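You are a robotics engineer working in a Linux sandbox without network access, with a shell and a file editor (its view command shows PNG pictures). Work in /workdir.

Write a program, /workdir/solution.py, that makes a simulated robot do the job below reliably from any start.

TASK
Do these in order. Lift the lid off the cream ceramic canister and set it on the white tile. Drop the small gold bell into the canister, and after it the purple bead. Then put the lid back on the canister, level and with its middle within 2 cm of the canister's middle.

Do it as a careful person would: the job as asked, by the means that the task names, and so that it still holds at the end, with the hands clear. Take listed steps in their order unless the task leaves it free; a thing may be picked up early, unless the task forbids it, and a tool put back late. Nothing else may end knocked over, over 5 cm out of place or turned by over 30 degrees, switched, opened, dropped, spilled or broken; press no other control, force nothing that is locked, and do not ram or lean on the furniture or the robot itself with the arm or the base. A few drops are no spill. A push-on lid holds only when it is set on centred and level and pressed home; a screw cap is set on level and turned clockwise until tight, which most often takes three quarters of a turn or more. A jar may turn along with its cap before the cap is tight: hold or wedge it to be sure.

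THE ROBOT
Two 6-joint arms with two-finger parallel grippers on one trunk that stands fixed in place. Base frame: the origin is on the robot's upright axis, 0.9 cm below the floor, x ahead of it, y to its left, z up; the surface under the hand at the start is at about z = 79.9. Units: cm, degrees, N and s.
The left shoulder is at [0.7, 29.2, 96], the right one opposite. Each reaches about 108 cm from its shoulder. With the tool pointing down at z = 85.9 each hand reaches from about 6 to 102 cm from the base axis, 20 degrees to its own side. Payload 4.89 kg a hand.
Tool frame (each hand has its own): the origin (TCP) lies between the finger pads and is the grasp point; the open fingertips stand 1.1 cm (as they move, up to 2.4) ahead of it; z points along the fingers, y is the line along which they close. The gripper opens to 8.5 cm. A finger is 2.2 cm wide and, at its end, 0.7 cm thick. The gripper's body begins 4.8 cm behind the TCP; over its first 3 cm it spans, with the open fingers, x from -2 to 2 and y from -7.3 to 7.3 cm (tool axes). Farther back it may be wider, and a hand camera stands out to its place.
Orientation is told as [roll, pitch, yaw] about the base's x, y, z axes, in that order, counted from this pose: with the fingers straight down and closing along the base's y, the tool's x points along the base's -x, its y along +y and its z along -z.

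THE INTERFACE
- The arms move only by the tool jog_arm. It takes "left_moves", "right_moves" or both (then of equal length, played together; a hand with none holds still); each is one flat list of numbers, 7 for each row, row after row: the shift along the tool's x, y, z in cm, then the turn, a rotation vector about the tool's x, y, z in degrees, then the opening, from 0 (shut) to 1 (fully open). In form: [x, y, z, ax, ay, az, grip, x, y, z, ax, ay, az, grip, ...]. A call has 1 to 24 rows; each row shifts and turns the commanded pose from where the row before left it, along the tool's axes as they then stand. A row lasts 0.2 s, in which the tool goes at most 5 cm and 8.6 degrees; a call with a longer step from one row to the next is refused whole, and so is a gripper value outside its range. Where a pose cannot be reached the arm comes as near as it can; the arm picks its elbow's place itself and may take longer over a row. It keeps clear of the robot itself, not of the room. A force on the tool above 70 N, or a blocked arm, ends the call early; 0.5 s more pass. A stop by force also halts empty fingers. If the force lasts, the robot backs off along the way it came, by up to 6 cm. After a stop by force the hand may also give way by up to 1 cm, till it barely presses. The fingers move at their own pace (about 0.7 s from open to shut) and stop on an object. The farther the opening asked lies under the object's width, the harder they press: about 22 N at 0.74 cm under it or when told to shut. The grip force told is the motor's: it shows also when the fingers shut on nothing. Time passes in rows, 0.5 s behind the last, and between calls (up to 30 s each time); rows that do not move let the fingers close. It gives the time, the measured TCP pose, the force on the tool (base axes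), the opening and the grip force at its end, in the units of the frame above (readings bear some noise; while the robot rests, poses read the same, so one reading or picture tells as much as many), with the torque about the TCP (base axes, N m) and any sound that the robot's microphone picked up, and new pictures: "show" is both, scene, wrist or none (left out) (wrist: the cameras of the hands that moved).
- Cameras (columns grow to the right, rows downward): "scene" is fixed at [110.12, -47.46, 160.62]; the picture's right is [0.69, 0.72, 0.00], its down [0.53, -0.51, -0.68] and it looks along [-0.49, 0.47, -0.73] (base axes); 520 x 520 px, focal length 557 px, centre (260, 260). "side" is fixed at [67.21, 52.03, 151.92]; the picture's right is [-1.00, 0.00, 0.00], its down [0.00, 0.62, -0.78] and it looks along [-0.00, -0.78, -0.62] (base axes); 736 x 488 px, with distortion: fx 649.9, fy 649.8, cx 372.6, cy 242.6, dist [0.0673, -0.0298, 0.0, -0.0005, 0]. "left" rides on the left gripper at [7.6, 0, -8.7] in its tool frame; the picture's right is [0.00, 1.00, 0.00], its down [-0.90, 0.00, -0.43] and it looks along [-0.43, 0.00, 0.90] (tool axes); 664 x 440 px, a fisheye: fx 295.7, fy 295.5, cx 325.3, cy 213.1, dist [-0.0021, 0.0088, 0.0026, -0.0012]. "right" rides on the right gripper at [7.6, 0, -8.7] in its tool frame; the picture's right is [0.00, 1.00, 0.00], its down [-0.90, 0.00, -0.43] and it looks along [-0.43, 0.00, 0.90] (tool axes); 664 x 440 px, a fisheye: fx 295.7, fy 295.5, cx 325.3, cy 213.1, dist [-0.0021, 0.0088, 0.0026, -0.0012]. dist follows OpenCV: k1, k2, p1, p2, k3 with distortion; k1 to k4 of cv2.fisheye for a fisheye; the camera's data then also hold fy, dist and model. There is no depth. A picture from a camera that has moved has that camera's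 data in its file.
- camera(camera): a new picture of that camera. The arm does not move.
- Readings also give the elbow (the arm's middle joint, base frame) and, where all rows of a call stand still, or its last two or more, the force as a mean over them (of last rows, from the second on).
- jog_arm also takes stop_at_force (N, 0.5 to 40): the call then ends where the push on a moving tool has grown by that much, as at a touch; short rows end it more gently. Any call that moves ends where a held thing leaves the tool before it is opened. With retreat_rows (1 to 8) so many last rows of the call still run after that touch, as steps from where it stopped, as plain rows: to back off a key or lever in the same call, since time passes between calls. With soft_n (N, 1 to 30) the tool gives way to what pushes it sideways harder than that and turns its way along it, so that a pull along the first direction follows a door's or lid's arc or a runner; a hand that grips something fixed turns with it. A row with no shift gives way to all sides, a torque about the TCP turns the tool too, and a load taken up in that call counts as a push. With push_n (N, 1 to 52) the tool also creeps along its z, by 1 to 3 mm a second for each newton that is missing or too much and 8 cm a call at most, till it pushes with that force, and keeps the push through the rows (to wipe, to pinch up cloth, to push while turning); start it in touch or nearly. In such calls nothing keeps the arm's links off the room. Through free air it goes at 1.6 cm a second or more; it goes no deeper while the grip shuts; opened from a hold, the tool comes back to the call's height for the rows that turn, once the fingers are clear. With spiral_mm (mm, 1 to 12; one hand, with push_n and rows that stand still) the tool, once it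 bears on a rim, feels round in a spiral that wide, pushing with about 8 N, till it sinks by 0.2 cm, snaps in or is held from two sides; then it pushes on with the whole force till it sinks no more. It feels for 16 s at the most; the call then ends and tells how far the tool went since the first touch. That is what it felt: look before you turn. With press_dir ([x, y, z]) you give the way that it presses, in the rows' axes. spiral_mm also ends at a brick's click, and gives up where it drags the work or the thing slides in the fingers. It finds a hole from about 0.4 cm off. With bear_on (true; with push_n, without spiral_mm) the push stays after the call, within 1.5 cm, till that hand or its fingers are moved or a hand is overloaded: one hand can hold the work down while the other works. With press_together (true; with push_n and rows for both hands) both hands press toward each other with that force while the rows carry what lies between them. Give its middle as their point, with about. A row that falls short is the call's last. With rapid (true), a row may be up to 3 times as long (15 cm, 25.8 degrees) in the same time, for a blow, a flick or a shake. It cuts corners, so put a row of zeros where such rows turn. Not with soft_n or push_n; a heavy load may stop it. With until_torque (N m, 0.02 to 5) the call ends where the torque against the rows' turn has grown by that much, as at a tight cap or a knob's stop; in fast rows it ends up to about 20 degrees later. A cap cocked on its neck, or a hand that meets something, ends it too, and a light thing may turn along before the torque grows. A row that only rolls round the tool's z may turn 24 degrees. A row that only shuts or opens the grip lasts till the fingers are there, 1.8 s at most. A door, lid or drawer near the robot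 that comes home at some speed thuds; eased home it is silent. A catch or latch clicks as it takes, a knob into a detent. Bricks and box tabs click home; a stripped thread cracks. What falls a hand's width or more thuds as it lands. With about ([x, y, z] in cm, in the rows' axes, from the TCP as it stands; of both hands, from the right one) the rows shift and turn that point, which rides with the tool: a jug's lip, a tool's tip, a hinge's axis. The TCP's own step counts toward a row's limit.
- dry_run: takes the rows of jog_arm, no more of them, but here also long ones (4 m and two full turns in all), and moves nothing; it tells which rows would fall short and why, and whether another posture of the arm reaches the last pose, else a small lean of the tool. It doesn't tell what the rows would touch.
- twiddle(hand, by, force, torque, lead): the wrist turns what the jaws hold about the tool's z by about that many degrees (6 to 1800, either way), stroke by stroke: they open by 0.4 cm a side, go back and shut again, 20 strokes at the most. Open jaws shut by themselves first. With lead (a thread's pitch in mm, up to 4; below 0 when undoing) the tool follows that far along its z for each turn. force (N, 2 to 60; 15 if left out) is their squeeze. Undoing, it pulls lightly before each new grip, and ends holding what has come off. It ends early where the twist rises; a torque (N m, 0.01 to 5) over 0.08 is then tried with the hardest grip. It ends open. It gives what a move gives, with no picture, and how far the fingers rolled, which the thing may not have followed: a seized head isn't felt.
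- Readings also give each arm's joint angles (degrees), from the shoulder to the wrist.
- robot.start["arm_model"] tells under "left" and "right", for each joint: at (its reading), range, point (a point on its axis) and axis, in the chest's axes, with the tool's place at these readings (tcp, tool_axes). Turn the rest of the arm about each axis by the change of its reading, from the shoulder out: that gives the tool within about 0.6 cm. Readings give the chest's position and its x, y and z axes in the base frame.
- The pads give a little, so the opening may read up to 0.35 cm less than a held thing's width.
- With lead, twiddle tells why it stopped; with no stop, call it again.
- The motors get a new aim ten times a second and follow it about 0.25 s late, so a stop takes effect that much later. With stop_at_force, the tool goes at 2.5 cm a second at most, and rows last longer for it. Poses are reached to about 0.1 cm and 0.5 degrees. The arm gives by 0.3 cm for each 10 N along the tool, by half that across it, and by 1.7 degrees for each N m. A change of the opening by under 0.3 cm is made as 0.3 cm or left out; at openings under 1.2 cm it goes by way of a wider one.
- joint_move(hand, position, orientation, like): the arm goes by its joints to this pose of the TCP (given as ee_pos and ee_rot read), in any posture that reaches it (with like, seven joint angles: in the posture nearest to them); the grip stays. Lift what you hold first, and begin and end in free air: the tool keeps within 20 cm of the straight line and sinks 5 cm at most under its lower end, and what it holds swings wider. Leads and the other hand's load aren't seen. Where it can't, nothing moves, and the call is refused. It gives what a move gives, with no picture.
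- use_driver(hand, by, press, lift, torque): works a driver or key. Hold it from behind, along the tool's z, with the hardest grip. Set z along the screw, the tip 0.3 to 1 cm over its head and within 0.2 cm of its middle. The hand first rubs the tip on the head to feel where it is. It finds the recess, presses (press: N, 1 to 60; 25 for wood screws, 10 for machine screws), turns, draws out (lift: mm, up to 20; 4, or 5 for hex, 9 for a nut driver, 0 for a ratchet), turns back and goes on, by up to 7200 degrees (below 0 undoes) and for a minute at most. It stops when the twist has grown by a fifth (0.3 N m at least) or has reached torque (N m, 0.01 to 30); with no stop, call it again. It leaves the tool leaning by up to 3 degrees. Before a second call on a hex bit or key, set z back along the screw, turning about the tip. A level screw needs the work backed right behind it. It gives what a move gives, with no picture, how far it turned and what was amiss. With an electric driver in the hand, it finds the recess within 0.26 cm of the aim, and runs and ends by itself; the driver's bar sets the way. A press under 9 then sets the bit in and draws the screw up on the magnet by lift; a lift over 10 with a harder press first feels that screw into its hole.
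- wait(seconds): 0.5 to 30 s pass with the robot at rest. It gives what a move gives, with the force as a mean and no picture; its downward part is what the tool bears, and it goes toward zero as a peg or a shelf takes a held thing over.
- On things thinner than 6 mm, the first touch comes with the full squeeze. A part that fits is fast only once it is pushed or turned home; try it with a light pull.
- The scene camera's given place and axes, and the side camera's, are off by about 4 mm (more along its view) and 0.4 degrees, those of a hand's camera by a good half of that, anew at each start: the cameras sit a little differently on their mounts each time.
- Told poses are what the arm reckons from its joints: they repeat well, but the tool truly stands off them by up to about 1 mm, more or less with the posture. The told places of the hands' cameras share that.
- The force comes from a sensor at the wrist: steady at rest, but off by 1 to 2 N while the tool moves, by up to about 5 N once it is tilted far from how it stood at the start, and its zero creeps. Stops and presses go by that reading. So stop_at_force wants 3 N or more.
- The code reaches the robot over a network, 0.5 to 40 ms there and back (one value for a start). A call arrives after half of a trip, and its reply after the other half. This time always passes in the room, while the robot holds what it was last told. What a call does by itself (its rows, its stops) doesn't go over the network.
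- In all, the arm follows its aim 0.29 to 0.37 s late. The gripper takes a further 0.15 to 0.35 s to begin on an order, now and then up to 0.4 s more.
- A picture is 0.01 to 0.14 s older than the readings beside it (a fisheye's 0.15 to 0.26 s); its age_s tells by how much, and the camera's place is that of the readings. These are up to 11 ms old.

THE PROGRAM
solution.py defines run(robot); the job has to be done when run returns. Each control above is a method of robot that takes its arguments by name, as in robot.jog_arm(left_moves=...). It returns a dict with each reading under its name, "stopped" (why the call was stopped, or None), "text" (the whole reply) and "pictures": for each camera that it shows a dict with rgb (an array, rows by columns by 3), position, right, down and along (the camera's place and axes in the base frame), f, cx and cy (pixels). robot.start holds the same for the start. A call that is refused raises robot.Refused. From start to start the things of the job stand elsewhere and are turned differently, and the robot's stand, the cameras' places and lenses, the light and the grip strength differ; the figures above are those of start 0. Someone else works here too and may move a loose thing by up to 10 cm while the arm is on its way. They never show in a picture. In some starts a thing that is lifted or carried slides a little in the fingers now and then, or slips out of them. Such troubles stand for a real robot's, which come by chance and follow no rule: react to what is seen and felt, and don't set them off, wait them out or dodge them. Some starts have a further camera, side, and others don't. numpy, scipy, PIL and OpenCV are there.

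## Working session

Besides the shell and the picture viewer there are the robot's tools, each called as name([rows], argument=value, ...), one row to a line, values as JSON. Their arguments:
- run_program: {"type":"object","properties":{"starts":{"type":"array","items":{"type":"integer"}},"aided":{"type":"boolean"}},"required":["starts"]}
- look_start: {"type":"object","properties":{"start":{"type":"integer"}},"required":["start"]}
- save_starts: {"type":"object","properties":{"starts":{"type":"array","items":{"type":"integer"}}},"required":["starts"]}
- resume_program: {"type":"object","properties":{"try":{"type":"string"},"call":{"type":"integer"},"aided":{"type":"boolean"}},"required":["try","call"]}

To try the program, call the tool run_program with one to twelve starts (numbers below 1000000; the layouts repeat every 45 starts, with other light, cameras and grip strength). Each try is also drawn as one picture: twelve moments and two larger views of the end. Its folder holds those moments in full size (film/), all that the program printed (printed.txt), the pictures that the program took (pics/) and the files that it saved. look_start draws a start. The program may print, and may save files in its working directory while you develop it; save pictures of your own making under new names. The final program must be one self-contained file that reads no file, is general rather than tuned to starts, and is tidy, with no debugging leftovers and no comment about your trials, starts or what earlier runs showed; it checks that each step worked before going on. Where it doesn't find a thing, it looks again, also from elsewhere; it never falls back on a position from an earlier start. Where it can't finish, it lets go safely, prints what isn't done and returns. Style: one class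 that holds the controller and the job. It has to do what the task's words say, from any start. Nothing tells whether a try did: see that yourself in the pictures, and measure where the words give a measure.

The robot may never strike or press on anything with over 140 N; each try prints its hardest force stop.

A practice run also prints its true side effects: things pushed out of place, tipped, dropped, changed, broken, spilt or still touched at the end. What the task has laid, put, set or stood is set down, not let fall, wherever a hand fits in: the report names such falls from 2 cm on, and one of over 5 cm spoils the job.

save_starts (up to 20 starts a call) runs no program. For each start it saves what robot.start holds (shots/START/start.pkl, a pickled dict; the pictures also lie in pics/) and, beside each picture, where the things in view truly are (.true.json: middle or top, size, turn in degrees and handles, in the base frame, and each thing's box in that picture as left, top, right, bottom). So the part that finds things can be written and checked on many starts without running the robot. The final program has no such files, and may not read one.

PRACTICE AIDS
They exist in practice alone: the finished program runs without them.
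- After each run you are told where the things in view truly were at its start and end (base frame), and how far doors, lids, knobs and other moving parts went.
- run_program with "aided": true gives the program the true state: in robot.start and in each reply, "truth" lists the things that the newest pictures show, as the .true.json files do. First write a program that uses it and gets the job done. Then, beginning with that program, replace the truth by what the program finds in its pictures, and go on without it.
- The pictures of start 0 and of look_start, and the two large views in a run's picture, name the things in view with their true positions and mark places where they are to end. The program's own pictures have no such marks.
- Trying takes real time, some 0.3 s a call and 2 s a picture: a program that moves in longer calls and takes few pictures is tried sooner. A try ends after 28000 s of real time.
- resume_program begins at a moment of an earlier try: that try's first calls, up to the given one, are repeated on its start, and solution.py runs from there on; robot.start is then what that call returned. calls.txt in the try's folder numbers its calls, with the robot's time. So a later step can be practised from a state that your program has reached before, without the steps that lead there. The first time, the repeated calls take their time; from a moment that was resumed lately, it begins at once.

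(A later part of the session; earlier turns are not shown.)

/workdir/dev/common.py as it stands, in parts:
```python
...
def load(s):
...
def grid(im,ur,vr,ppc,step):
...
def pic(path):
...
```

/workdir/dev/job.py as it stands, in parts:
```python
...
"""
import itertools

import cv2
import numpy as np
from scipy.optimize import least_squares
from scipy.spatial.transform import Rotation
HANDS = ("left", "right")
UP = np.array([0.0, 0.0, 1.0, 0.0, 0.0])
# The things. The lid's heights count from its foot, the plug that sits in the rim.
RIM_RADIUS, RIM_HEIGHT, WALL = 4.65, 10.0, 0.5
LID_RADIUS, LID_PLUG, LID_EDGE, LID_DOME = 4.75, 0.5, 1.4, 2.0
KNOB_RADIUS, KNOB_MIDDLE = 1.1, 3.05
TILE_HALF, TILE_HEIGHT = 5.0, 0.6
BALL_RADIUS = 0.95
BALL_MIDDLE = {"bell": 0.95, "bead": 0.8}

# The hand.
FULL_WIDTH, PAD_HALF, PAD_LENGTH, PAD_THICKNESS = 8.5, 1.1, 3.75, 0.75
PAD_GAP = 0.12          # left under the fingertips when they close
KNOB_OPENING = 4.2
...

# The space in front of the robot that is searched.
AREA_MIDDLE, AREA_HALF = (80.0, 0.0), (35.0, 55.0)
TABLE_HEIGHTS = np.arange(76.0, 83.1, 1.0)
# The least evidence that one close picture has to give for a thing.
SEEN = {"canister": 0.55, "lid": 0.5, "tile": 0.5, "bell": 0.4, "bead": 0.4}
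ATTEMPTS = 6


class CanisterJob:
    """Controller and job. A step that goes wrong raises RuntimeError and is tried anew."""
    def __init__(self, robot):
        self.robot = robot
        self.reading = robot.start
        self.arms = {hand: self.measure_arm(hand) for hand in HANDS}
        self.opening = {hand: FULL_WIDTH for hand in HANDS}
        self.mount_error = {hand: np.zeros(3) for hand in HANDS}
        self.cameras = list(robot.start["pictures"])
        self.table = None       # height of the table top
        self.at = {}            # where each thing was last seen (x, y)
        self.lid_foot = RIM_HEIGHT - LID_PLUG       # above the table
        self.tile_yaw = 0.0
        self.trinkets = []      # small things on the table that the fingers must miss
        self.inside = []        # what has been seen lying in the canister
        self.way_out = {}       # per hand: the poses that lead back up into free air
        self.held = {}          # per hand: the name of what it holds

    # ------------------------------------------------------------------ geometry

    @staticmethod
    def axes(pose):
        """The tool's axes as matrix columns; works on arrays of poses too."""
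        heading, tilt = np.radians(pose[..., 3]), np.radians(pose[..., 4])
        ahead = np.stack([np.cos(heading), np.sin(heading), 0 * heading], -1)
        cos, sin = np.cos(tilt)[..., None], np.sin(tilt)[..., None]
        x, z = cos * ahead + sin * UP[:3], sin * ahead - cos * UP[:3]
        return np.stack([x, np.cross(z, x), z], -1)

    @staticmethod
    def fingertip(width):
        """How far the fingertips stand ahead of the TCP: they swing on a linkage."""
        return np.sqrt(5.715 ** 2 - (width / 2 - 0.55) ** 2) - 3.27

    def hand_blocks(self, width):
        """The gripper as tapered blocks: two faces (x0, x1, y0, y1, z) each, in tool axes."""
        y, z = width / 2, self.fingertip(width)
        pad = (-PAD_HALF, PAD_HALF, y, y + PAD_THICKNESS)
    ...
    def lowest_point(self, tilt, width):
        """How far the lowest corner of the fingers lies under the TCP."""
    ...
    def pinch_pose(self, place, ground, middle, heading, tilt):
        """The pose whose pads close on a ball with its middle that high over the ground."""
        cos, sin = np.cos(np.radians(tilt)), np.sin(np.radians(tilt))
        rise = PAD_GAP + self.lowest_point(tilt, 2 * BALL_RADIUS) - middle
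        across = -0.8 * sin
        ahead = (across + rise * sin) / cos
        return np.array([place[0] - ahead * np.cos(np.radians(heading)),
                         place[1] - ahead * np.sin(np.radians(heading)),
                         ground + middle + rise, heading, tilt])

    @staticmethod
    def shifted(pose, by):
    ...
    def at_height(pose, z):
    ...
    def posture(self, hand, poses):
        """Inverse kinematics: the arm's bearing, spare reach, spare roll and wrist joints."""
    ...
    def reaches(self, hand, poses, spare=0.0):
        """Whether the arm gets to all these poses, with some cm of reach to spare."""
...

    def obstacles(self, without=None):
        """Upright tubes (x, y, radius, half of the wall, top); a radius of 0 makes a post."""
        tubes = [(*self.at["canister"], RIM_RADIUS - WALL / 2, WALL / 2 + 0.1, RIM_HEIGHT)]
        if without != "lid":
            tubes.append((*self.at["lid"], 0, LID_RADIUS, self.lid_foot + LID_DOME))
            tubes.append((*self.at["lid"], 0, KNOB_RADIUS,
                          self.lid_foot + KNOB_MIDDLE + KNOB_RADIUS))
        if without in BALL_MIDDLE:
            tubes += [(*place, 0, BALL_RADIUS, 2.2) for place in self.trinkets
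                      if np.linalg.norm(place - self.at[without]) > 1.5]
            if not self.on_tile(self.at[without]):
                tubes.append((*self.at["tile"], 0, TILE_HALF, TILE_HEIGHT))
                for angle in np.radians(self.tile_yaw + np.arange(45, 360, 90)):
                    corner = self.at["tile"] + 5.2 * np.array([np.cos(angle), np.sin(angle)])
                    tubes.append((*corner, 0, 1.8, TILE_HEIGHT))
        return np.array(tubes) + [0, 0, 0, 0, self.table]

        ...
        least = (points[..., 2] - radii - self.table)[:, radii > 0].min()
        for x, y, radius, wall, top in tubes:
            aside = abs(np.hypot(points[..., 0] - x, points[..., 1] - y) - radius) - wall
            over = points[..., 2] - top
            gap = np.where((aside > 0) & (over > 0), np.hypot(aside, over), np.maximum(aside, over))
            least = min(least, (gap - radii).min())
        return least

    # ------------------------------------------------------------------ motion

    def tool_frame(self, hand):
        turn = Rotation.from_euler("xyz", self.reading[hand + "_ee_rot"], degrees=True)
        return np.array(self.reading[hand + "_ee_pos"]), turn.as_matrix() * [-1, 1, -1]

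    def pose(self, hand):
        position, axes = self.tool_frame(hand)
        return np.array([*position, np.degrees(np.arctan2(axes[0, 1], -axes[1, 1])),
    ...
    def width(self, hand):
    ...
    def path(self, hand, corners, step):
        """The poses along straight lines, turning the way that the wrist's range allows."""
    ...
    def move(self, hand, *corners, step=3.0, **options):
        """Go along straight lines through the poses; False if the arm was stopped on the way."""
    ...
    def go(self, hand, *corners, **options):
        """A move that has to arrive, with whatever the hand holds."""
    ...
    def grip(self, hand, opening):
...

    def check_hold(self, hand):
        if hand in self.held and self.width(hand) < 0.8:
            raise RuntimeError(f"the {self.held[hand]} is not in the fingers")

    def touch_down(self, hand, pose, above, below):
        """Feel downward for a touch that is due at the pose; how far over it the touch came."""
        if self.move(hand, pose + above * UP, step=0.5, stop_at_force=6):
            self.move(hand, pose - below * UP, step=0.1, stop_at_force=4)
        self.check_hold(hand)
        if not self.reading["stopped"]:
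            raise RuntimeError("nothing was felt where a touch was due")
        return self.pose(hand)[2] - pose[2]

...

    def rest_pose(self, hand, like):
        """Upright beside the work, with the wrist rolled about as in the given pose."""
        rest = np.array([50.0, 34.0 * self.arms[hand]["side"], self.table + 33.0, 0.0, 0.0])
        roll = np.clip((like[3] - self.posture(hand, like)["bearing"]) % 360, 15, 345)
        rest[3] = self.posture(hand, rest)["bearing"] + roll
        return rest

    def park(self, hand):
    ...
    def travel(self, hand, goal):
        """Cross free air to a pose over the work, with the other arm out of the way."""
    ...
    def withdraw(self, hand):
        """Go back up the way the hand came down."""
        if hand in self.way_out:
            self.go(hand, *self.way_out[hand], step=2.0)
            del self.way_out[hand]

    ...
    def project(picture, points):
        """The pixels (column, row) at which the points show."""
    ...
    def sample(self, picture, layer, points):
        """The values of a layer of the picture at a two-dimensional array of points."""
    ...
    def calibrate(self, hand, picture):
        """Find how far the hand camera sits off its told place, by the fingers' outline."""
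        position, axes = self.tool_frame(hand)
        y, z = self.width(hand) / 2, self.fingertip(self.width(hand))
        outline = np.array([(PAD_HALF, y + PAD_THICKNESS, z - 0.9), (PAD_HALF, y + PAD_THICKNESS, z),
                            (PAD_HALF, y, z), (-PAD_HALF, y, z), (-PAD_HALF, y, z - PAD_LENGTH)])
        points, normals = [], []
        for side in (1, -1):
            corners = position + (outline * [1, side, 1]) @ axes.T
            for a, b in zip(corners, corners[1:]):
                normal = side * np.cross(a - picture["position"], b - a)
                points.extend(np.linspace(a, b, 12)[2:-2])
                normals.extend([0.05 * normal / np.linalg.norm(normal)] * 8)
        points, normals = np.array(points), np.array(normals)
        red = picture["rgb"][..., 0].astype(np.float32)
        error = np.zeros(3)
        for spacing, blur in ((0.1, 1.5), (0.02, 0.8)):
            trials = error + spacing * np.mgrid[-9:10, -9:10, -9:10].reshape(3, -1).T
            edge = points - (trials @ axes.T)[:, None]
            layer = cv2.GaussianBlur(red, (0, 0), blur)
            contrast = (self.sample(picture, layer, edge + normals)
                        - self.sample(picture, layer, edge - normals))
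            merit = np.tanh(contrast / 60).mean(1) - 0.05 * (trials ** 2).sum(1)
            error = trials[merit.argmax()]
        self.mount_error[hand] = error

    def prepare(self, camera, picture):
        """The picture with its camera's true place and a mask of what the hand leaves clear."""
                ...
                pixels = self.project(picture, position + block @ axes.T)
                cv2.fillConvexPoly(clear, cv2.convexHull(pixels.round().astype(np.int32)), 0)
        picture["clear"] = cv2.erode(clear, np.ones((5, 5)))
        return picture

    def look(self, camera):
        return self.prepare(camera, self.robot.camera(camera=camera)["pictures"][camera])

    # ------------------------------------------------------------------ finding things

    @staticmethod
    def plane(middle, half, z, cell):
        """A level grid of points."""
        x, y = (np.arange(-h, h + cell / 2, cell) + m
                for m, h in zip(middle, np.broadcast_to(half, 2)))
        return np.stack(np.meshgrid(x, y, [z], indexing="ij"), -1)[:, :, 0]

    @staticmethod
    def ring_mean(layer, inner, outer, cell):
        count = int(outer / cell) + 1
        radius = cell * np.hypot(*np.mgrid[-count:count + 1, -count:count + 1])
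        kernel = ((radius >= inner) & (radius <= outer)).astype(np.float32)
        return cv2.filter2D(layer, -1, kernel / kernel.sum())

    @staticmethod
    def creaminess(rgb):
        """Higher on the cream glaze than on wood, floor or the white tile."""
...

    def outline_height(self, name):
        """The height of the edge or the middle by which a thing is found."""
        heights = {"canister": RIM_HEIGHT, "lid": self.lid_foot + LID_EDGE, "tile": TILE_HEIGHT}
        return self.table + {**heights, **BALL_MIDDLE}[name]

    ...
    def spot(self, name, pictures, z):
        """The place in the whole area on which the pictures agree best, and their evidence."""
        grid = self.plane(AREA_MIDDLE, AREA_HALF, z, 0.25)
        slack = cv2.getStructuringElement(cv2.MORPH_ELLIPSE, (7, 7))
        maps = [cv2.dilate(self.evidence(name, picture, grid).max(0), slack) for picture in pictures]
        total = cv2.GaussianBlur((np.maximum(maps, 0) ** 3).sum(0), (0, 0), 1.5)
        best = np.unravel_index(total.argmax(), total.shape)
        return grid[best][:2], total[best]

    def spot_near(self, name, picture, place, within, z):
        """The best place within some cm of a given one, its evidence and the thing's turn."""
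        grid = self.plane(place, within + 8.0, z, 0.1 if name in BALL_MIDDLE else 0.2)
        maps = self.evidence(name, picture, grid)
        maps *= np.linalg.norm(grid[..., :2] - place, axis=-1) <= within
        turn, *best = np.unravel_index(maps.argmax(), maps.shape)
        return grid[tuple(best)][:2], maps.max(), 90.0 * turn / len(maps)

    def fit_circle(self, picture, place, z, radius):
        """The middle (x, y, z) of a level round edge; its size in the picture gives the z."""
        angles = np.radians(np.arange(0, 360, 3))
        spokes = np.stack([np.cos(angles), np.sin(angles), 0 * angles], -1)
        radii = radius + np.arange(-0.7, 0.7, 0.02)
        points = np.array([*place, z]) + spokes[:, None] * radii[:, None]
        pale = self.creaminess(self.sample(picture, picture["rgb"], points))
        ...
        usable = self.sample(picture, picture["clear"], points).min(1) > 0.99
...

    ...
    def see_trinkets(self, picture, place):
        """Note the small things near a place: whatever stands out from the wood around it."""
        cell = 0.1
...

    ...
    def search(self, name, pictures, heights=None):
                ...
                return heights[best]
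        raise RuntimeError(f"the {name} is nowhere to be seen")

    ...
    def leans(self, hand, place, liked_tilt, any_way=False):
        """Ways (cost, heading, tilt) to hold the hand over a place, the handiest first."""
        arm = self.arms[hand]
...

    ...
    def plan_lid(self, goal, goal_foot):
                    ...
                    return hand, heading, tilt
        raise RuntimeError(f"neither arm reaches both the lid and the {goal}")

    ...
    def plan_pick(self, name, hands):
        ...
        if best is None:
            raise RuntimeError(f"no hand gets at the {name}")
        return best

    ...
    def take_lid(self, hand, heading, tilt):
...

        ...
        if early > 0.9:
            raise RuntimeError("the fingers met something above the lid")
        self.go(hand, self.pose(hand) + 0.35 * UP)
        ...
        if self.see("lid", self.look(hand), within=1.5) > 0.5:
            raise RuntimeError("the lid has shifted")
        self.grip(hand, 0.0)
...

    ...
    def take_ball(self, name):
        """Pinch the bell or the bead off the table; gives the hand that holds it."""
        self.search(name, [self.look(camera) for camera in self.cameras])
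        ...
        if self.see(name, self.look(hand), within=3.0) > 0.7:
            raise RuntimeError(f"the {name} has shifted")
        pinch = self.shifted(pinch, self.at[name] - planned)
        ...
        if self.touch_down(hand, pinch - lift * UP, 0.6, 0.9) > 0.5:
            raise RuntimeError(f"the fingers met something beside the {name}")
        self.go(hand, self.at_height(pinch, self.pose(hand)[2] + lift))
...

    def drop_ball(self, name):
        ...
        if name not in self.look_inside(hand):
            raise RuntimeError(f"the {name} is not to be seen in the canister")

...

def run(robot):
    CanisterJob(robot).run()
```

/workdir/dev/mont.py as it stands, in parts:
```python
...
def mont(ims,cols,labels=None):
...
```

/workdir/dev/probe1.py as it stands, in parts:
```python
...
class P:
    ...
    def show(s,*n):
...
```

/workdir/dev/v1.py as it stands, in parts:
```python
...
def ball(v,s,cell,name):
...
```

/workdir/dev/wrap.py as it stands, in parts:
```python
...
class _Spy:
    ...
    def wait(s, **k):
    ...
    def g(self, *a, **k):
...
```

```bash
cd /workdir; head -24 runs/003_start3/printed.txt | cut -c1-130; for s in 1 2 3 6 11 16; do echo "== $s"; grep -E "^\* see \[" runs/003_start$s/printed.txt | sed -E "s/\* see \['(...).*ERR/\1/" | tr '\n' ' '; echo; grep -E "touch_down" runs/003_start$s/printed.txt | awk '{printf "%s %.2f (%s)  ", $3,$4,$6}'; echo; done
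cd dev; python3 - <<'E'
from common import *
last=lambda s:sorted(glob.glob(f'../runs/003_start{s}/pics/*.png'))[-1]
print(os.listdir('../runs/003_start16/film'))
F=sorted(glob.glob('../runs/003_start16/film/*.png'))
cv2.imwrite('m1.png',mont([cv2.imread(f) for f in(last(2),last(11),last(16))]+[cv2.imread('../runs/003_start16/film.png')[600:,:640]],2))
E
```

```text
        true canister lid [86.8, 12.4, 90.7] yaw 147.0 tilt 0
        true fern tile [94.2, -5.1, 79.6] yaw 133.0 tilt 0
        true jingle bell [83.2, 20.9, 80.2] yaw 2.0 tilt 0
        true canister [86.8, 12.4, 84.3] yaw 147.0 tilt 0
        true wooden bead [96.8, 31.3, 80.1] yaw 161.0 tilt 0
* search ['lid'] 90.9 ERR [-0.55  0.35]
* search ['tile'] 80.6 ERR [-0.45  0.1 ]
* survey [] None tableERR 0.70
* plan_lid ['tile'] ('right', (44.30503714667441), (25.0)) 
    . 3.7 l [50.0, 34.04, 112.99] [-0.2, 0.1, 1.6] F [-0.3, 0.2, 0.0] w 8.53 
    . 8.2 r [93.44, -5.24, 99.01] [0.1, 25.0, -135.6] F [0.6, -1.2, -0.2] w 4.22 
        true thimble [96.2, 23.9, 80.3] yaw -176.0 tilt 0
* spot_near ['tile'] (([94.35, -4.8 ]), (0.95164293), (45.0)) 
* see ['tile'] 0.6324555320335803 ERR [0.15 0.3 ]
    . 10.3 r [85.94, 12.42, 99.02] [0.2, 25.0, -135.5] F [0.6, -1.3, -0.7] w 4.22 
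* spot_near ['lid'] (([86.85, 12.55]), (0.89018065), (0.0)) 
* fit_circle [] [86.88 12.56 89.83] 
* see ['lid'] 0.6606935080126811 ERR [0.08 0.16]
    . 11.5 r [86.52, 12.23, 97.29] [-0.3, 24.8, -135.7] F [1.1, -1.4, -0.4] w 4.22 
* spot_near ['lid'] (([86.98, 12.66]), (0.8763461), (0.0)) 
* fit_circle [] [86.8  12.56 89.83] 
* see ['lid'] 0.080103452934346 ERR [0.   0.16]
* fit_circle [] [86.8  12.56 89.83] 
    . 13.8 r [86.57, 12.27, 93.58] [0.1, 25.0, -135.9] F [0.3, -1.3, 0.2] w 4.22 
== 1
til [0.2  0.15] lid [0.18 0.3 ] lid [0.09 0.15] lid [0.14 0.15] lid [0.13 0.17] til [0.2  0.15] bel [ 0.3  -0.05] bel [0.2  0.05] can [ 0.25 -0.17] can [0.24 0.04] bea [0.2  0.05] bea [ 0.2  -0.05] can [ 0.22 -0.01] can [0.28 0.04] lid [0.32 0.17] lid [0.1  0.19] lid [0.12 0.15] lid [0.11 0.15] 
['right'] 0.10 (-0.10)  ['right'] -0.12 (-0.27)  ['left'] 0.12 (-0.27)  ['left'] 0.12 (-0.27)  ['right'] 0.13 (-0.27)  ['right'] -0.16 (-0.27)  
== 2
til [0.15 0.3 ] lid [-0.06  0.41] lid [-0.01  0.17] lid [-0.01  0.24] lid [-0.04  0.26] til [0.15 0.3 ] bel [0.25 0.  ] bel [0.15 0.  ] can [0.09 0.05] can [ 0.1  -0.03] bea [0.1 0.2] bea [0.  0.2] can [-0.03  0.26] can [0.01 0.21] 
['right'] 0.18 (-0.40)  ['right'] -0.04 (-0.16)  ['left'] 0.04 (-0.16)  ['right'] 0.16 (-0.16)  
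== 3
til [0.15 0.3 ] lid [0.08 0.16] lid [0.   0.16] lid [0.02 0.15] lid [0.09 0.23] til [0.15 0.3 ] bel [ 0.2 -0.2] bel [ 0.1 -0.1] can [ 0.21 -0.17] can [ 0.07 -0.07] can [ 0.12 -0.02] bea [ 0.1  -0.15] bea [ 0.1  -0.05] can [ 0.02 -0.11] can [ 0.09 -0.02] lid [0.24 0.33] lid [0.1  0.15] lid [0.11 0.15] lid [0.06 0.18] 
['right'] 0.21 (0.70)  ['right'] -0.13 (-0.17)  ['left'] 0.06 (-0.17)  ['left'] 0.07 (-0.17)  ['right'] 0.14 (-0.17)  ['right'] -0.10 (-0.17)  
== 6
til [0.5  0.15] lid [0.15 0.4 ] lid [0.16 0.16] lid [0.12 0.1 ] lid [0.13 0.1 ] til [0.1  0.15] bel [ 0.4  -0.35] bel [ 0.   -0.15] can [ 0.03 -0.03] can [ 0.21 -0.07] bea [0.25 0.15] bea [0.15 0.05] can [ 0.17 -0.02] can [0.21 0.02] lid [0.41 0.49] lid [0.11 0.14] lid [ 0.02 -0.05] lid [0.11 0.13] 
['right'] 0.30 (-0.60)  ['right'] -0.24 (-0.19)  ['left'] 0.17 (-0.19)  ['left'] 0.18 (-0.19)  ['right'] 0.18 (-0.19)  ['right'] -0.25 (-0.19)  
== 11
til [ 0.15 -0.15] lid [ 0.09 -0.15] lid [ 0.1  -0.11] lid [ 0.09 -0.11] lid [ 0.03 -0.1 ] til [ 0.15 -0.15] bel [0.05 0.1 ] bel [ 0.15 -0.1 ] can [ 0.06 -0.09] can [ 0.05 -0.08] bea [0.05 0.1 ] bea [0.15 0.1 ] can [ 0.11 -0.02] can [0.09 0.03] lid [ 0.33 -0.33] 
['left'] 0.26 (0.10)  ['left'] -0.24 (-0.15)  ['left'] 0.15 (-0.15)  ['right'] 0.14 (-0.15)  
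== 16
til [0.15 0.1 ] lid [0.03 0.22] lid [0.02 0.14] lid [0.02 0.11] lid [-0.01  0.1 ] til [0.15 0.1 ] bel [ 0.2 -0.1] bel [ 0.1 -0.1] can [ 0.11 -0.26] can [ 0.15 -0.15] bea [-0.05  0.  ] bea [-0.05  0.  ] 
['right'] 0.19 (0.40)  ['right'] -0.15 (-0.12)  ['left'] 0.13 (-0.12)  ['right'] 4.84 (-0.12)  
['01_9s.png', '06_56s.png', '10_87s.png', '07_63s.png', '11_87s.png', '08_68s.png', '04_36s.png', '00_0s.png', '03_30s.png', '09_73s.png', '02_23s.png', '05_43s.png']
```

View /workdir/dev/m1.png

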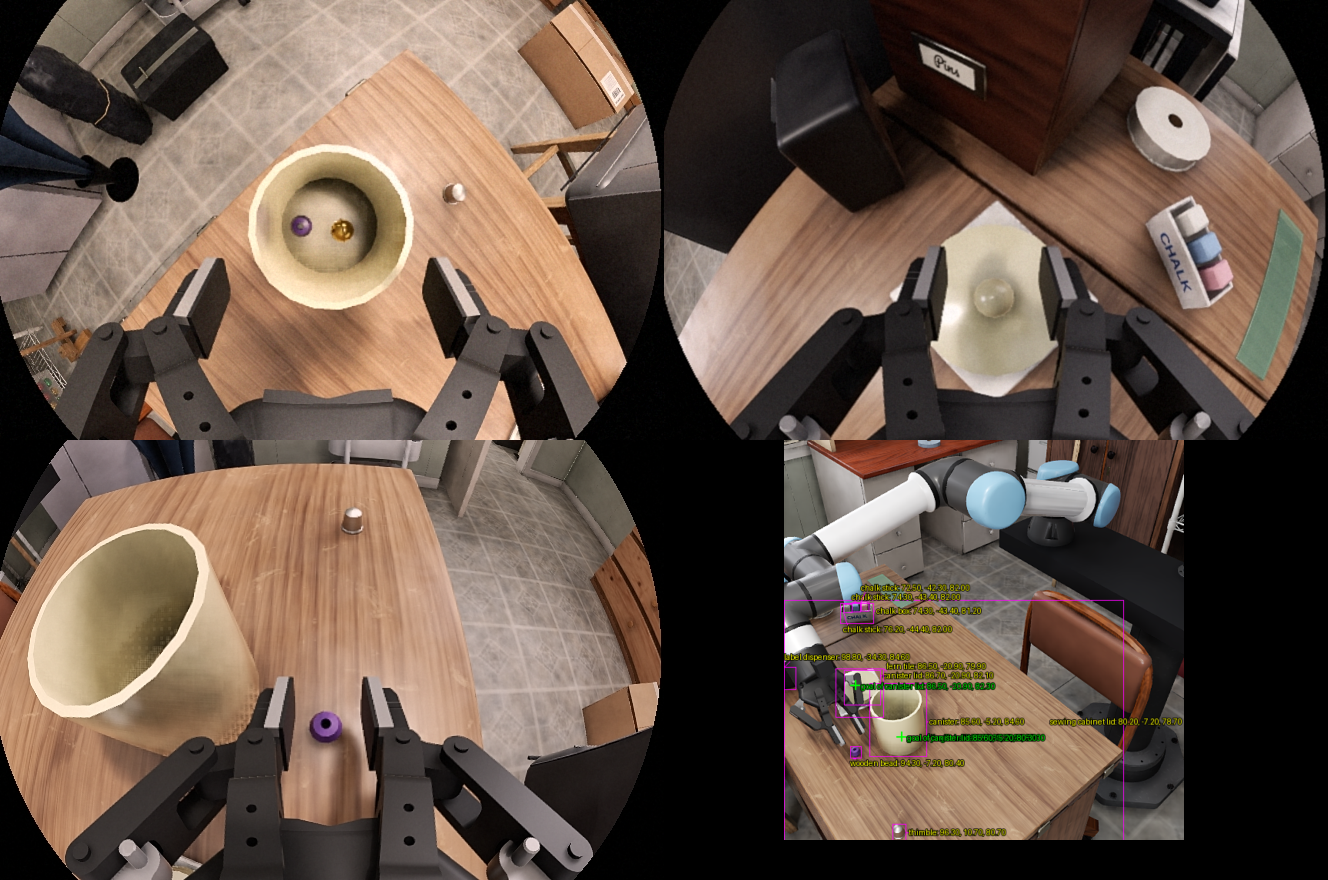

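```bash
cd /workdir && grep -B4 -A3 "true canister \[93" runs/003_start3/printed.txt | cut -c1-140; cd dev; cat > h1.py <<'E'
from common import *
import job
from scipy import ndimage
ims=[]
for s,z0,upto in((16,79.6,0),(16,79.6,45),(11,78.9,45),(1,79.1,45),(3,79.3,45),(6,79.6,45)):
    G=np.moveaxis(np.mgrid[46:122:1.5,-70:70:1.5,z0+4:z0+40:1.5],0,-1);free=np.zeros(G.shape[:3],int)
    F=[f for f in sorted(glob.glob(f'../runs/003_start{s}/pics/*.png')) if int(os.path.basename(f)[:3])<=upto]
    for f in F:
        c=pic(f);g=cv2.blur(c['rgb'][...,1],(3,3));m=(g>.45*np.percentile(g,85)).astype(np.uint8)
        m=cv2.morphologyEx(m,cv2.MORPH_OPEN,np.ones((21,21)));m[:2]=m[-2:]=0;m[:,:2]=m[:,-2:]=0
        if c.get('model'): 
            if c['model']=='fisheye': m[300:]=0
        q=job.CanisterJob.project(c,G.reshape(len(G),-1,3)).astype(np.float32)
        free+=cv2.remap(m,q,None,cv2.INTER_NEAREST).reshape(free.shape)
    occ=free==0
    top=np.where(occ,G[...,2]-z0,0).max(-1);low=np.where(occ,G[...,2]-z0,40).min(-1)
    a=np.hstack([cv2.applyColorMap((x*6.3).astype(np.uint8),cv2.COLORMAP_JET) for x in(top,)])
    a=cv2.resize(a,None,fx=6,fy=6,interpolation=cv2.INTER_NEAREST);ims.append(grid(a,(-70,70),(46,122),4,10))
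    if s==16 and upto:
        j=int((-25+70)/1.5);print(len(F));
        for k in range(occ.shape[2]-1,-1,-2): print('%4.1f'%(G[0,0,k,2]-z0),''.join('#' if o else '.' for o in occ[26:,j,k]),'x from',G[26,0,0,0])
cv2.imwrite('m1.png',mont(ims,3,['16 start','16','11','1','3','6']))
E
python3 h1.py
```

```text
* see_trinkets [] None 
* plan_pick ['bell'] ('left', 3.9, [([ 83.12,  20.86,  81.9 , -30.38,  17.5 ]), ([ 83.12,  20.86,  84.9 , -30.38,  17.5 ]), ([ 83.12,  20.86
    . 46.7 l [83.11, 20.9, 94.1] [0.2, 17.6, 149.9] F [-1.1, 0.0, -0.4] w 3.91 
    . 51.1 l [83.11, 20.89, 84.91] [-0.3, 17.1, 149.4] F [-0.2, -0.6, -0.4] w 3.91 
        true canister [93.8, 7.5, 84.3] yaw 146.0 tilt 0
* spot_near ['bell'] (([83.3, 20.8]), (0.92709225), (0.0)) 
* see ['bell'] 0.14142135623730648 ERR [ 0.1 -0.1]
    . 53.0 l [83.06, 20.95, 82.2] [0.2, 17.7, 149.5] F [-0.4, 0.1, -0.1] w 3.91 
18
38.5 ................######### x from 85.0
35.5 ..........#......######## x from 85.0
32.5 ...........##....######## x from 85.0
29.5 ............###...####### x from 85.0
26.5 .............###...###### x from 85.0
23.5 .............#####..##### x from 85.0
20.5 .............#######.#### x from 85.0
17.5 .............############ x from 85.0
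14.5 .............############ x from 85.0
11.5 .............############ x from 85.0
 8.5 .............############ x from 85.0
 5.5 ..............########### x from 85.0
```

View /workdir/dev/m1.png

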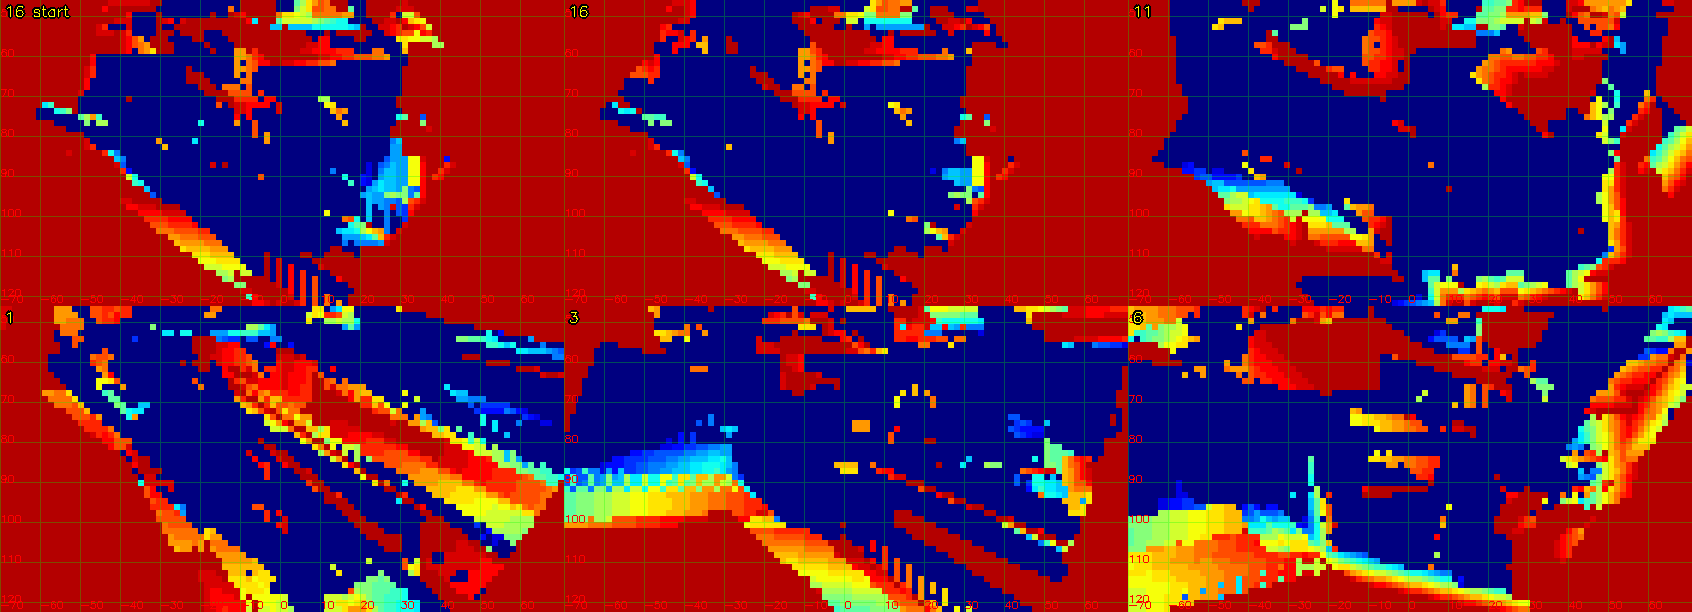

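```bash
cd /workdir/dev; cat > h2.py <<'E'
from common import *
import job,types
ims=[]
for s in range(20):
    d,T=load(s);J=job.CanisterJob(types.SimpleNamespace(start=d));z0=T['canister']['foot_top_z'][0]
    G=J.plane(job.AREA_MIDDLE,(35,60),z0+2,1.);light=0;dark=0
    for cn,p in d['pictures'].items():
        if cn=='side' and s%2: continue
        p=J.prepare(cn,p);g=J.sample(p,cv2.blur(p['rgb'][...,1],(3,3)),G);c=J.sample(p,p['clear'],G)>.99
        b=g>.45*np.percentile(g[c],75)
        light=light+(c&b);dark=dark+(c&~b)
    occ=(dark>0)&(light==0)
    occ=cv2.morphologyEx(occ.astype(np.uint8),cv2.MORPH_OPEN,np.ones((3,3)))>0
    im=np.zeros(G.shape,np.uint8);im[light>0]=200;im[occ&(dark==1)]=(0,160,255);im[occ&(dark>1)]=(0,0,255)
    im=cv2.resize(im,None,fx=3,fy=3,interpolation=cv2.INTER_NEAREST)
    for n,r in(('canister',14),('fern tile',15),('jingle bell',3),('wooden bead',3)): c=T[n]['centre'];cv2.circle(im,(int((c[1]+60)*3),int((c[0]-45)*3)),r,(0,120,0),1)
    ims.append(im)
cv2.imwrite('m1.png',mont(ims,5,list(range(20))))
E
python3 h2.py
```

```text
(no output)
```

View /workdir/dev/m1.png

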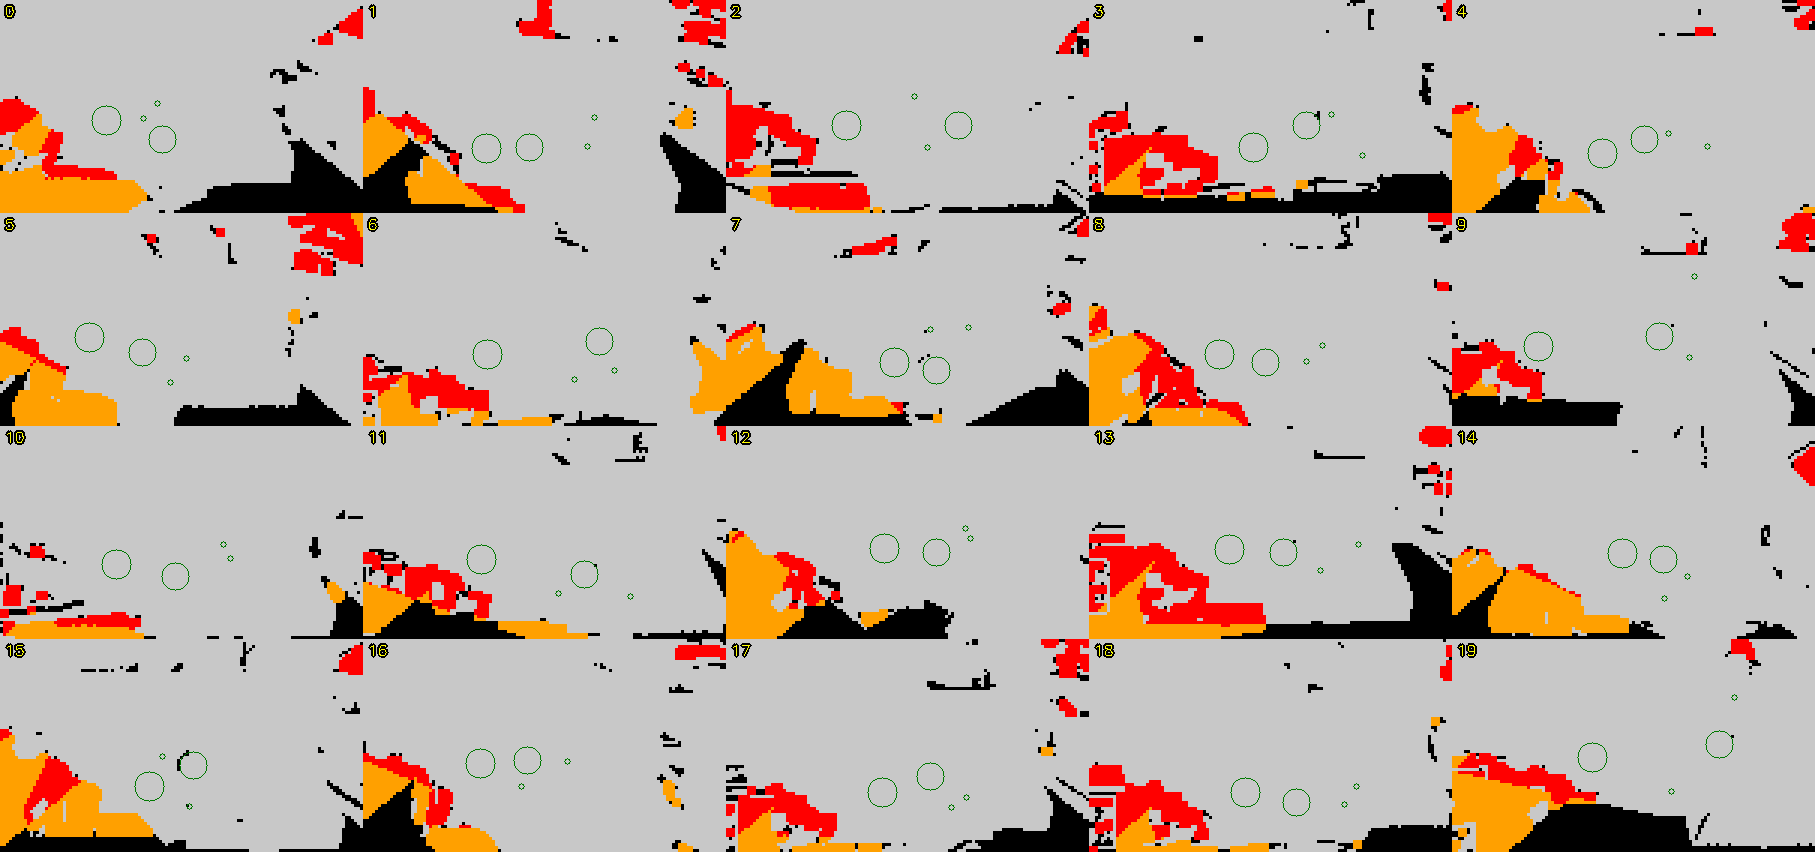

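```bash
cd /workdir/dev && cp job.py job_v1.py && python3 - <<'E'
s=open('job.py').read()
def rep(a,b,n=1):
    global s
    assert s.count(a)==n,(a,s.count(a))
    s=s.replace(a,b)
def between(a,b,new):
    global s
    i=s.index(a);j=s.index(b,i);s=s[:i]+new+s[j:]
rep("import itertools\n\n","")
rep("RIM_RADIUS, RIM_HEIGHT, WALL = 4.65, 10.0, 0.5","RIM_RADIUS, RIM_HEIGHT, WALL = 4.6, 10.0, 0.45")
rep("LID_DOME = 4.75,","LID_DOME = 4.65,")
rep('''BALL_MIDDLE = {"bell": 0.95, "bead": 0.8}
''','''BALL_MIDDLE = {"bell": 0.95, "bead": 0.8}
LID_FOOT = {"tile": TILE_HEIGHT, "canister": RIM_HEIGHT - LID_PLUG}
HELD_WIDTH = {"lid": (1.2, 2.7), "bell": (0.8, 2.4), "bead": (0.8, 2.4), "canister": (0.15, 1.3)}
CLUTTER_HEIGHT = 17.0       # allowed for whatever else stands about
''')
between("PAD_GAP = 0.12","# The space in front",'''PAD_BEVEL = 0.12
PAD_GAP = 0.12              # left under the fingertips when they close
CAMERA_PLACE = np.array([7.6, 0.0, -8.7])
KNOB_OPENING, WALL_OPENING, BALL_OPENINGS = 4.2, 2.6, (3.9, 3.0)
OVER_RIM, OVER_LID = 15.0, 18.5     # heights of the TCP at which the fingers pass over them

''')
rep('''SEEN = {"canister": 0.55, "lid": 0.5, "tile": 0.5, "bell": 0.4, "bead": 0.4}''','''SEEN = {"canister": 0.55, "lid": 0.5, "tile": 0.5, "bell": 0.35, "bead": 0.35}''')
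between("        self.table = None ","    # ------------------------------------------------------------------ geometry",'''        self.table = TABLE_HEIGHTS.max()        # height of the table top, until it is measured
        self.at = {}                            # where each thing was last seen (x, y)
        self.lid_foot = LID_FOOT["canister"]    # above the table
        self.tile_yaw = 0.0
        self.trinkets = []                      # small things that the fingers must miss
        self.clutter = None                     # map of the distance to big things
        self.not_at = []                        # (name, place) where a close look was in vain
        self.canister_home = None               # where it stood, while it is set aside
        self.way_out = {}                       # per hand: the pose in free air it came down from
        self.held = {}                          # per hand: (name, pinch pose, pose in free air)
        self.lifted = set()                     # what has been in the fingers

''')
rep('''    @staticmethod
    def axes(pose):
        """The tool's axes as matrix columns; works on arrays of poses too."""
        heading, tilt = np.radians(pose[..., 3]), np.radians(pose[..., 4])
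        ahead = np.stack([np.cos(heading), np.sin(heading), 0 * heading], -1)
''','''    @staticmethod
    def direction(heading):
        """Level unit vectors (x, y, 0)."""
        angle = np.radians(heading)
        return np.stack([np.cos(angle), np.sin(angle), 0 * angle], -1)

    def axes(self, pose):
        """The tool's axes as matrix columns; works on arrays of poses too."""
        ahead, tilt = self.direction(pose[..., 3]), np.radians(pose[..., 4])
''')
rep('''        return np.array([place[0] - ahead * np.cos(np.radians(heading)),
                         place[1] - ahead * np.sin(np.radians(heading)),
                         ground + middle + rise, heading, tilt])
''','''        x, y = place - ahead * self.direction(heading)[:2]
        return np.array([x, y, ground + middle + rise, heading, tilt])

    def knob_pose(self, place, foot, heading, tilt):
        """The pose that grips the knob of a lid whose foot is that high over the table."""
        dome = self.table + foot + LID_DOME
        return self.pinch_pose(place, dome, KNOB_MIDDLE - LID_DOME, heading, tilt)
''')
between("    def obstacles(self","    # ------------------------------------------------------------------ motion",'''    def off_tile(self, place):
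        """How far a place lies outside the tile's edge; below 0 on the tile."""
        sides = self.direction(self.tile_yaw + np.array([0, 90]))[:, :2]
        beyond = abs(sides @ (place - self.at["tile"])) - TILE_HALF
        return np.linalg.norm(np.maximum(beyond, 0)) + min(beyond.max(), 0)

    def obstacles(self, target=None):
        """What a hand that goes for the target must miss, as upright tubes:
        (x, y, radius, half of the wall, top). A radius of 0 makes a solid post."""
        tubes = [(*self.at["canister"], RIM_RADIUS - WALL / 2, WALL / 2 + 0.1, RIM_HEIGHT)]
        if target != "lid":
            knob_top = self.lid_foot + KNOB_MIDDLE + KNOB_RADIUS
            tubes.append((*self.at["lid"], 0, LID_RADIUS, self.lid_foot + LID_DOME))
            tubes.append((*self.at["lid"], 0, KNOB_RADIUS, knob_top))
        if target in BALL_MIDDLE:
            tubes += [(*place, 0, BALL_RADIUS, 2.2) for place in self.trinkets
                      if np.linalg.norm(place - self.at[target]) > 1.5]
            if self.off_tile(self.at[target]) > 0:
                corners = self.direction(self.tile_yaw + np.arange(45, 360, 90))[:, :2]
                tubes.append((*self.at["tile"], 0, TILE_HALF, TILE_HEIGHT))
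                tubes += [(*corner, 0, 1.8, TILE_HEIGHT) for corner in self.at["tile"] + 5 * corners]
        return np.array(tubes) + [0, 0, 0, 0, self.table]

    def body(self, hand, poses, width):
        """Wrist, camera and gripper at these poses as balls: their middles and radii."""
        poses = np.atleast_2d(poses)
        bulk = [(8.2, 0, -10.0, 2.3), (5.0, 0, -11.5, 1.5)]
        bulk += [(0, 0, z, 4.2) for z in (-10.5, -13.5, -16.5, -19.5)]
        balls = np.vstack([bulk, np.pad(np.vstack(self.hand_blocks(width)), ((0, 0), (0, 1)))])
        points = poses[:, None, :3] + balls[:, :3] @ self.axes(poses).transpose(0, 2, 1)
        joints = self.posture(hand, poses)["joints"]
        return (np.concatenate([joints, points], 1),
                np.concatenate([np.full(joints.shape[1], 6.0), balls[:, 3]]))

    def clearance(self, hand, poses, width, tubes):
        """The least distance from the tubes and, but for the fingers, from the table."""
        points, radii = self.body(hand, poses, width)
        least = (points[..., 2] - radii - self.table)[:, radii > 0].min()
        for x, y, radius, wall, top in tubes:
            aside = abs(np.hypot(points[..., 0] - x, points[..., 1] - y) - radius) - wall
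            over = points[..., 2] - top
            gap = np.where((aside > 0) & (over > 0), np.hypot(aside, over), np.maximum(aside, over))
            least = min(least, (gap - radii).min())
        return least

    def crowding(self, hand, poses, width):
        """How many cm the arm lacks of a good distance from the big things that stand about."""
        points, radii = self.body(hand, poses, width)
        cells = np.moveaxis(points[..., :2] - AREA_MIDDLE + AREA_HALF, -1, 0)
        aside = ndimage.map_coordinates(self.clutter, cells, order=1, mode="nearest")
        over = np.maximum(points[..., 2] - self.table - CLUTTER_HEIGHT, 0)
        return max(0.0, 2.0 - (np.hypot(aside, over) - radii).min())

''')
rep("from scipy.optimize","from scipy import ndimage\nfrom scipy.optimize")
between("    def check_hold(","    def rest_pose(",'''    def holds(self, hand):
        """Whether the fingers stand as wide as what they took hold of."""
        least, most = HELD_WIDTH[self.held[hand][0]]
        return least < self.width(hand) < most

    def check_hold(self, hand):
        if hand in self.held and not self.holds(hand):
            raise RuntimeError(f"the {self.held[hand][0]} is not in the fingers")

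    def take_hold(self, hand, name):
        self.held[hand] = name, self.pose(hand), self.way_out[hand]
        self.lifted.add(name)
        self.grip(hand, 0.0)
        self.check_hold(hand)

    def let_go(self, hand):
        """Ease the grip first, so that the thing settles between the fingers."""
        del self.held[hand]
        self.grip(hand, self.width(hand) + 0.6)
        self.grip(hand, self.width(hand) + 0.8)

    def touch_down(self, hand, pose, above, below):
        """Feel downward for a touch that is due at the pose; how far over it the touch came."""
        if self.move(hand, pose + above * UP, step=0.5, stop_at_force=6):
            self.move(hand, pose - below * UP, step=0.1, stop_at_force=4)
        self.check_hold(hand)
        if "force" not in (self.reading["stopped"] or ""):
            raise RuntimeError("nothing was felt where a touch was due")
        return self.pose(hand)[2] - pose[2]

''')
rep('''            self.go(hand, *self.way_out[hand], step=2.0)''','''            self.go(hand, self.way_out[hand], step=2.0)''')
rep('''        outline = np.array([(PAD_HALF, y + PAD_THICKNESS, z - 0.9), (PAD_HALF, y + PAD_THICKNESS, z),
                            (PAD_HALF, y, z), (-PAD_HALF, y, z), (-PAD_HALF, y, z - PAD_LENGTH)])
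''','''        near, outer = PAD_HALF - PAD_BEVEL, y + PAD_THICKNESS
        outline = np.array([(near, outer, z - 0.9), (near, outer, z), (near, y, z),
                            (-PAD_HALF, y, z), (-PAD_HALF, y, z - PAD_LENGTH)])
''')
between("    def look(self, camera)","    # ------------------------------------------------------------------ finding",'''    def look(self, camera):
        return self.prepare(camera, self.robot.camera(camera=camera)["pictures"][camera])

    def look_around(self):
        return [self.look(camera) for camera in self.cameras]

    def overlook(self, hand, place, z):
        """A picture from above a place, or from as near to it as the hand gets."""
        homeward = self.arms[hand]["base"][:2] - place
        for share in np.arange(0, 0.5, 0.04):
            for _, heading, tilt in self.leans(hand, place, 25):
                pose = np.array([*(place + share * homeward), z, heading, tilt])
                if tilt <= 40 and self.reaches(hand, pose, 1.0):
                    self.grip(hand, FULL_WIDTH)
                    self.travel(hand, pose)
                    return self.look(hand)
        raise RuntimeError(f"the {hand} arm gets to no viewpoint")

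''')
between("    def outline_height(","def run(robot)",open('/dev/stdin').read() if False else "@@REST@@\n\n\n")
open('job.py','w').write(s)
E
cat > rest.txt <<'E'
    def outline_height(self, name):
        """The height of the edge or the middle by which a thing is found."""
        heights = {"canister": RIM_HEIGHT, "lid": self.lid_foot + LID_EDGE, "tile": TILE_HEIGHT}
        return self.table + {**heights, **BALL_MIDDLE}[name]

    def outline_evidence(self, name, view, clear, cell):
        """For each turn and cell: how much of the thing's bright outline shows around it."""
        pale = view[..., 2] if name == "tile" else self.creaminess(view)
        slope = np.array(np.gradient(cv2.GaussianBlur(pale, (0, 0), 1)))
        slope *= clear / np.sqrt((slope ** 2).sum(0) + 5.0 ** 2)
        count = int(1.5 * TILE_HALF / cell)
        x, y = cell * np.mgrid[-count:count + 1, -count:count + 1]

        def match(outside):
            kernel = np.array(np.gradient(np.clip(0.5 - outside / cell, 0, 1)), np.float32)
            kernel /= np.hypot(*kernel).sum()
            in_view = cv2.filter2D(clear, -1, np.hypot(*kernel))
            return sum(map(cv2.filter2D, slope, (-1, -1), kernel)) / np.maximum(in_view, 0.65)

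        if name == "tile":
            return np.array([match(np.maximum(abs(x * c + y * s), abs(y * c - x * s)) - TILE_HALF)
                             for c, s, _ in self.direction(np.arange(0, 90, 5))])
        hollow = -match(np.hypot(x, y) - RIM_RADIUS + WALL)
        if name == "lid":
            return (match(np.hypot(x, y) - LID_RADIUS) - np.maximum(hollow, 0))[None]
        return np.minimum(match(np.hypot(x, y) - RIM_RADIUS), hollow + 0.3)[None]

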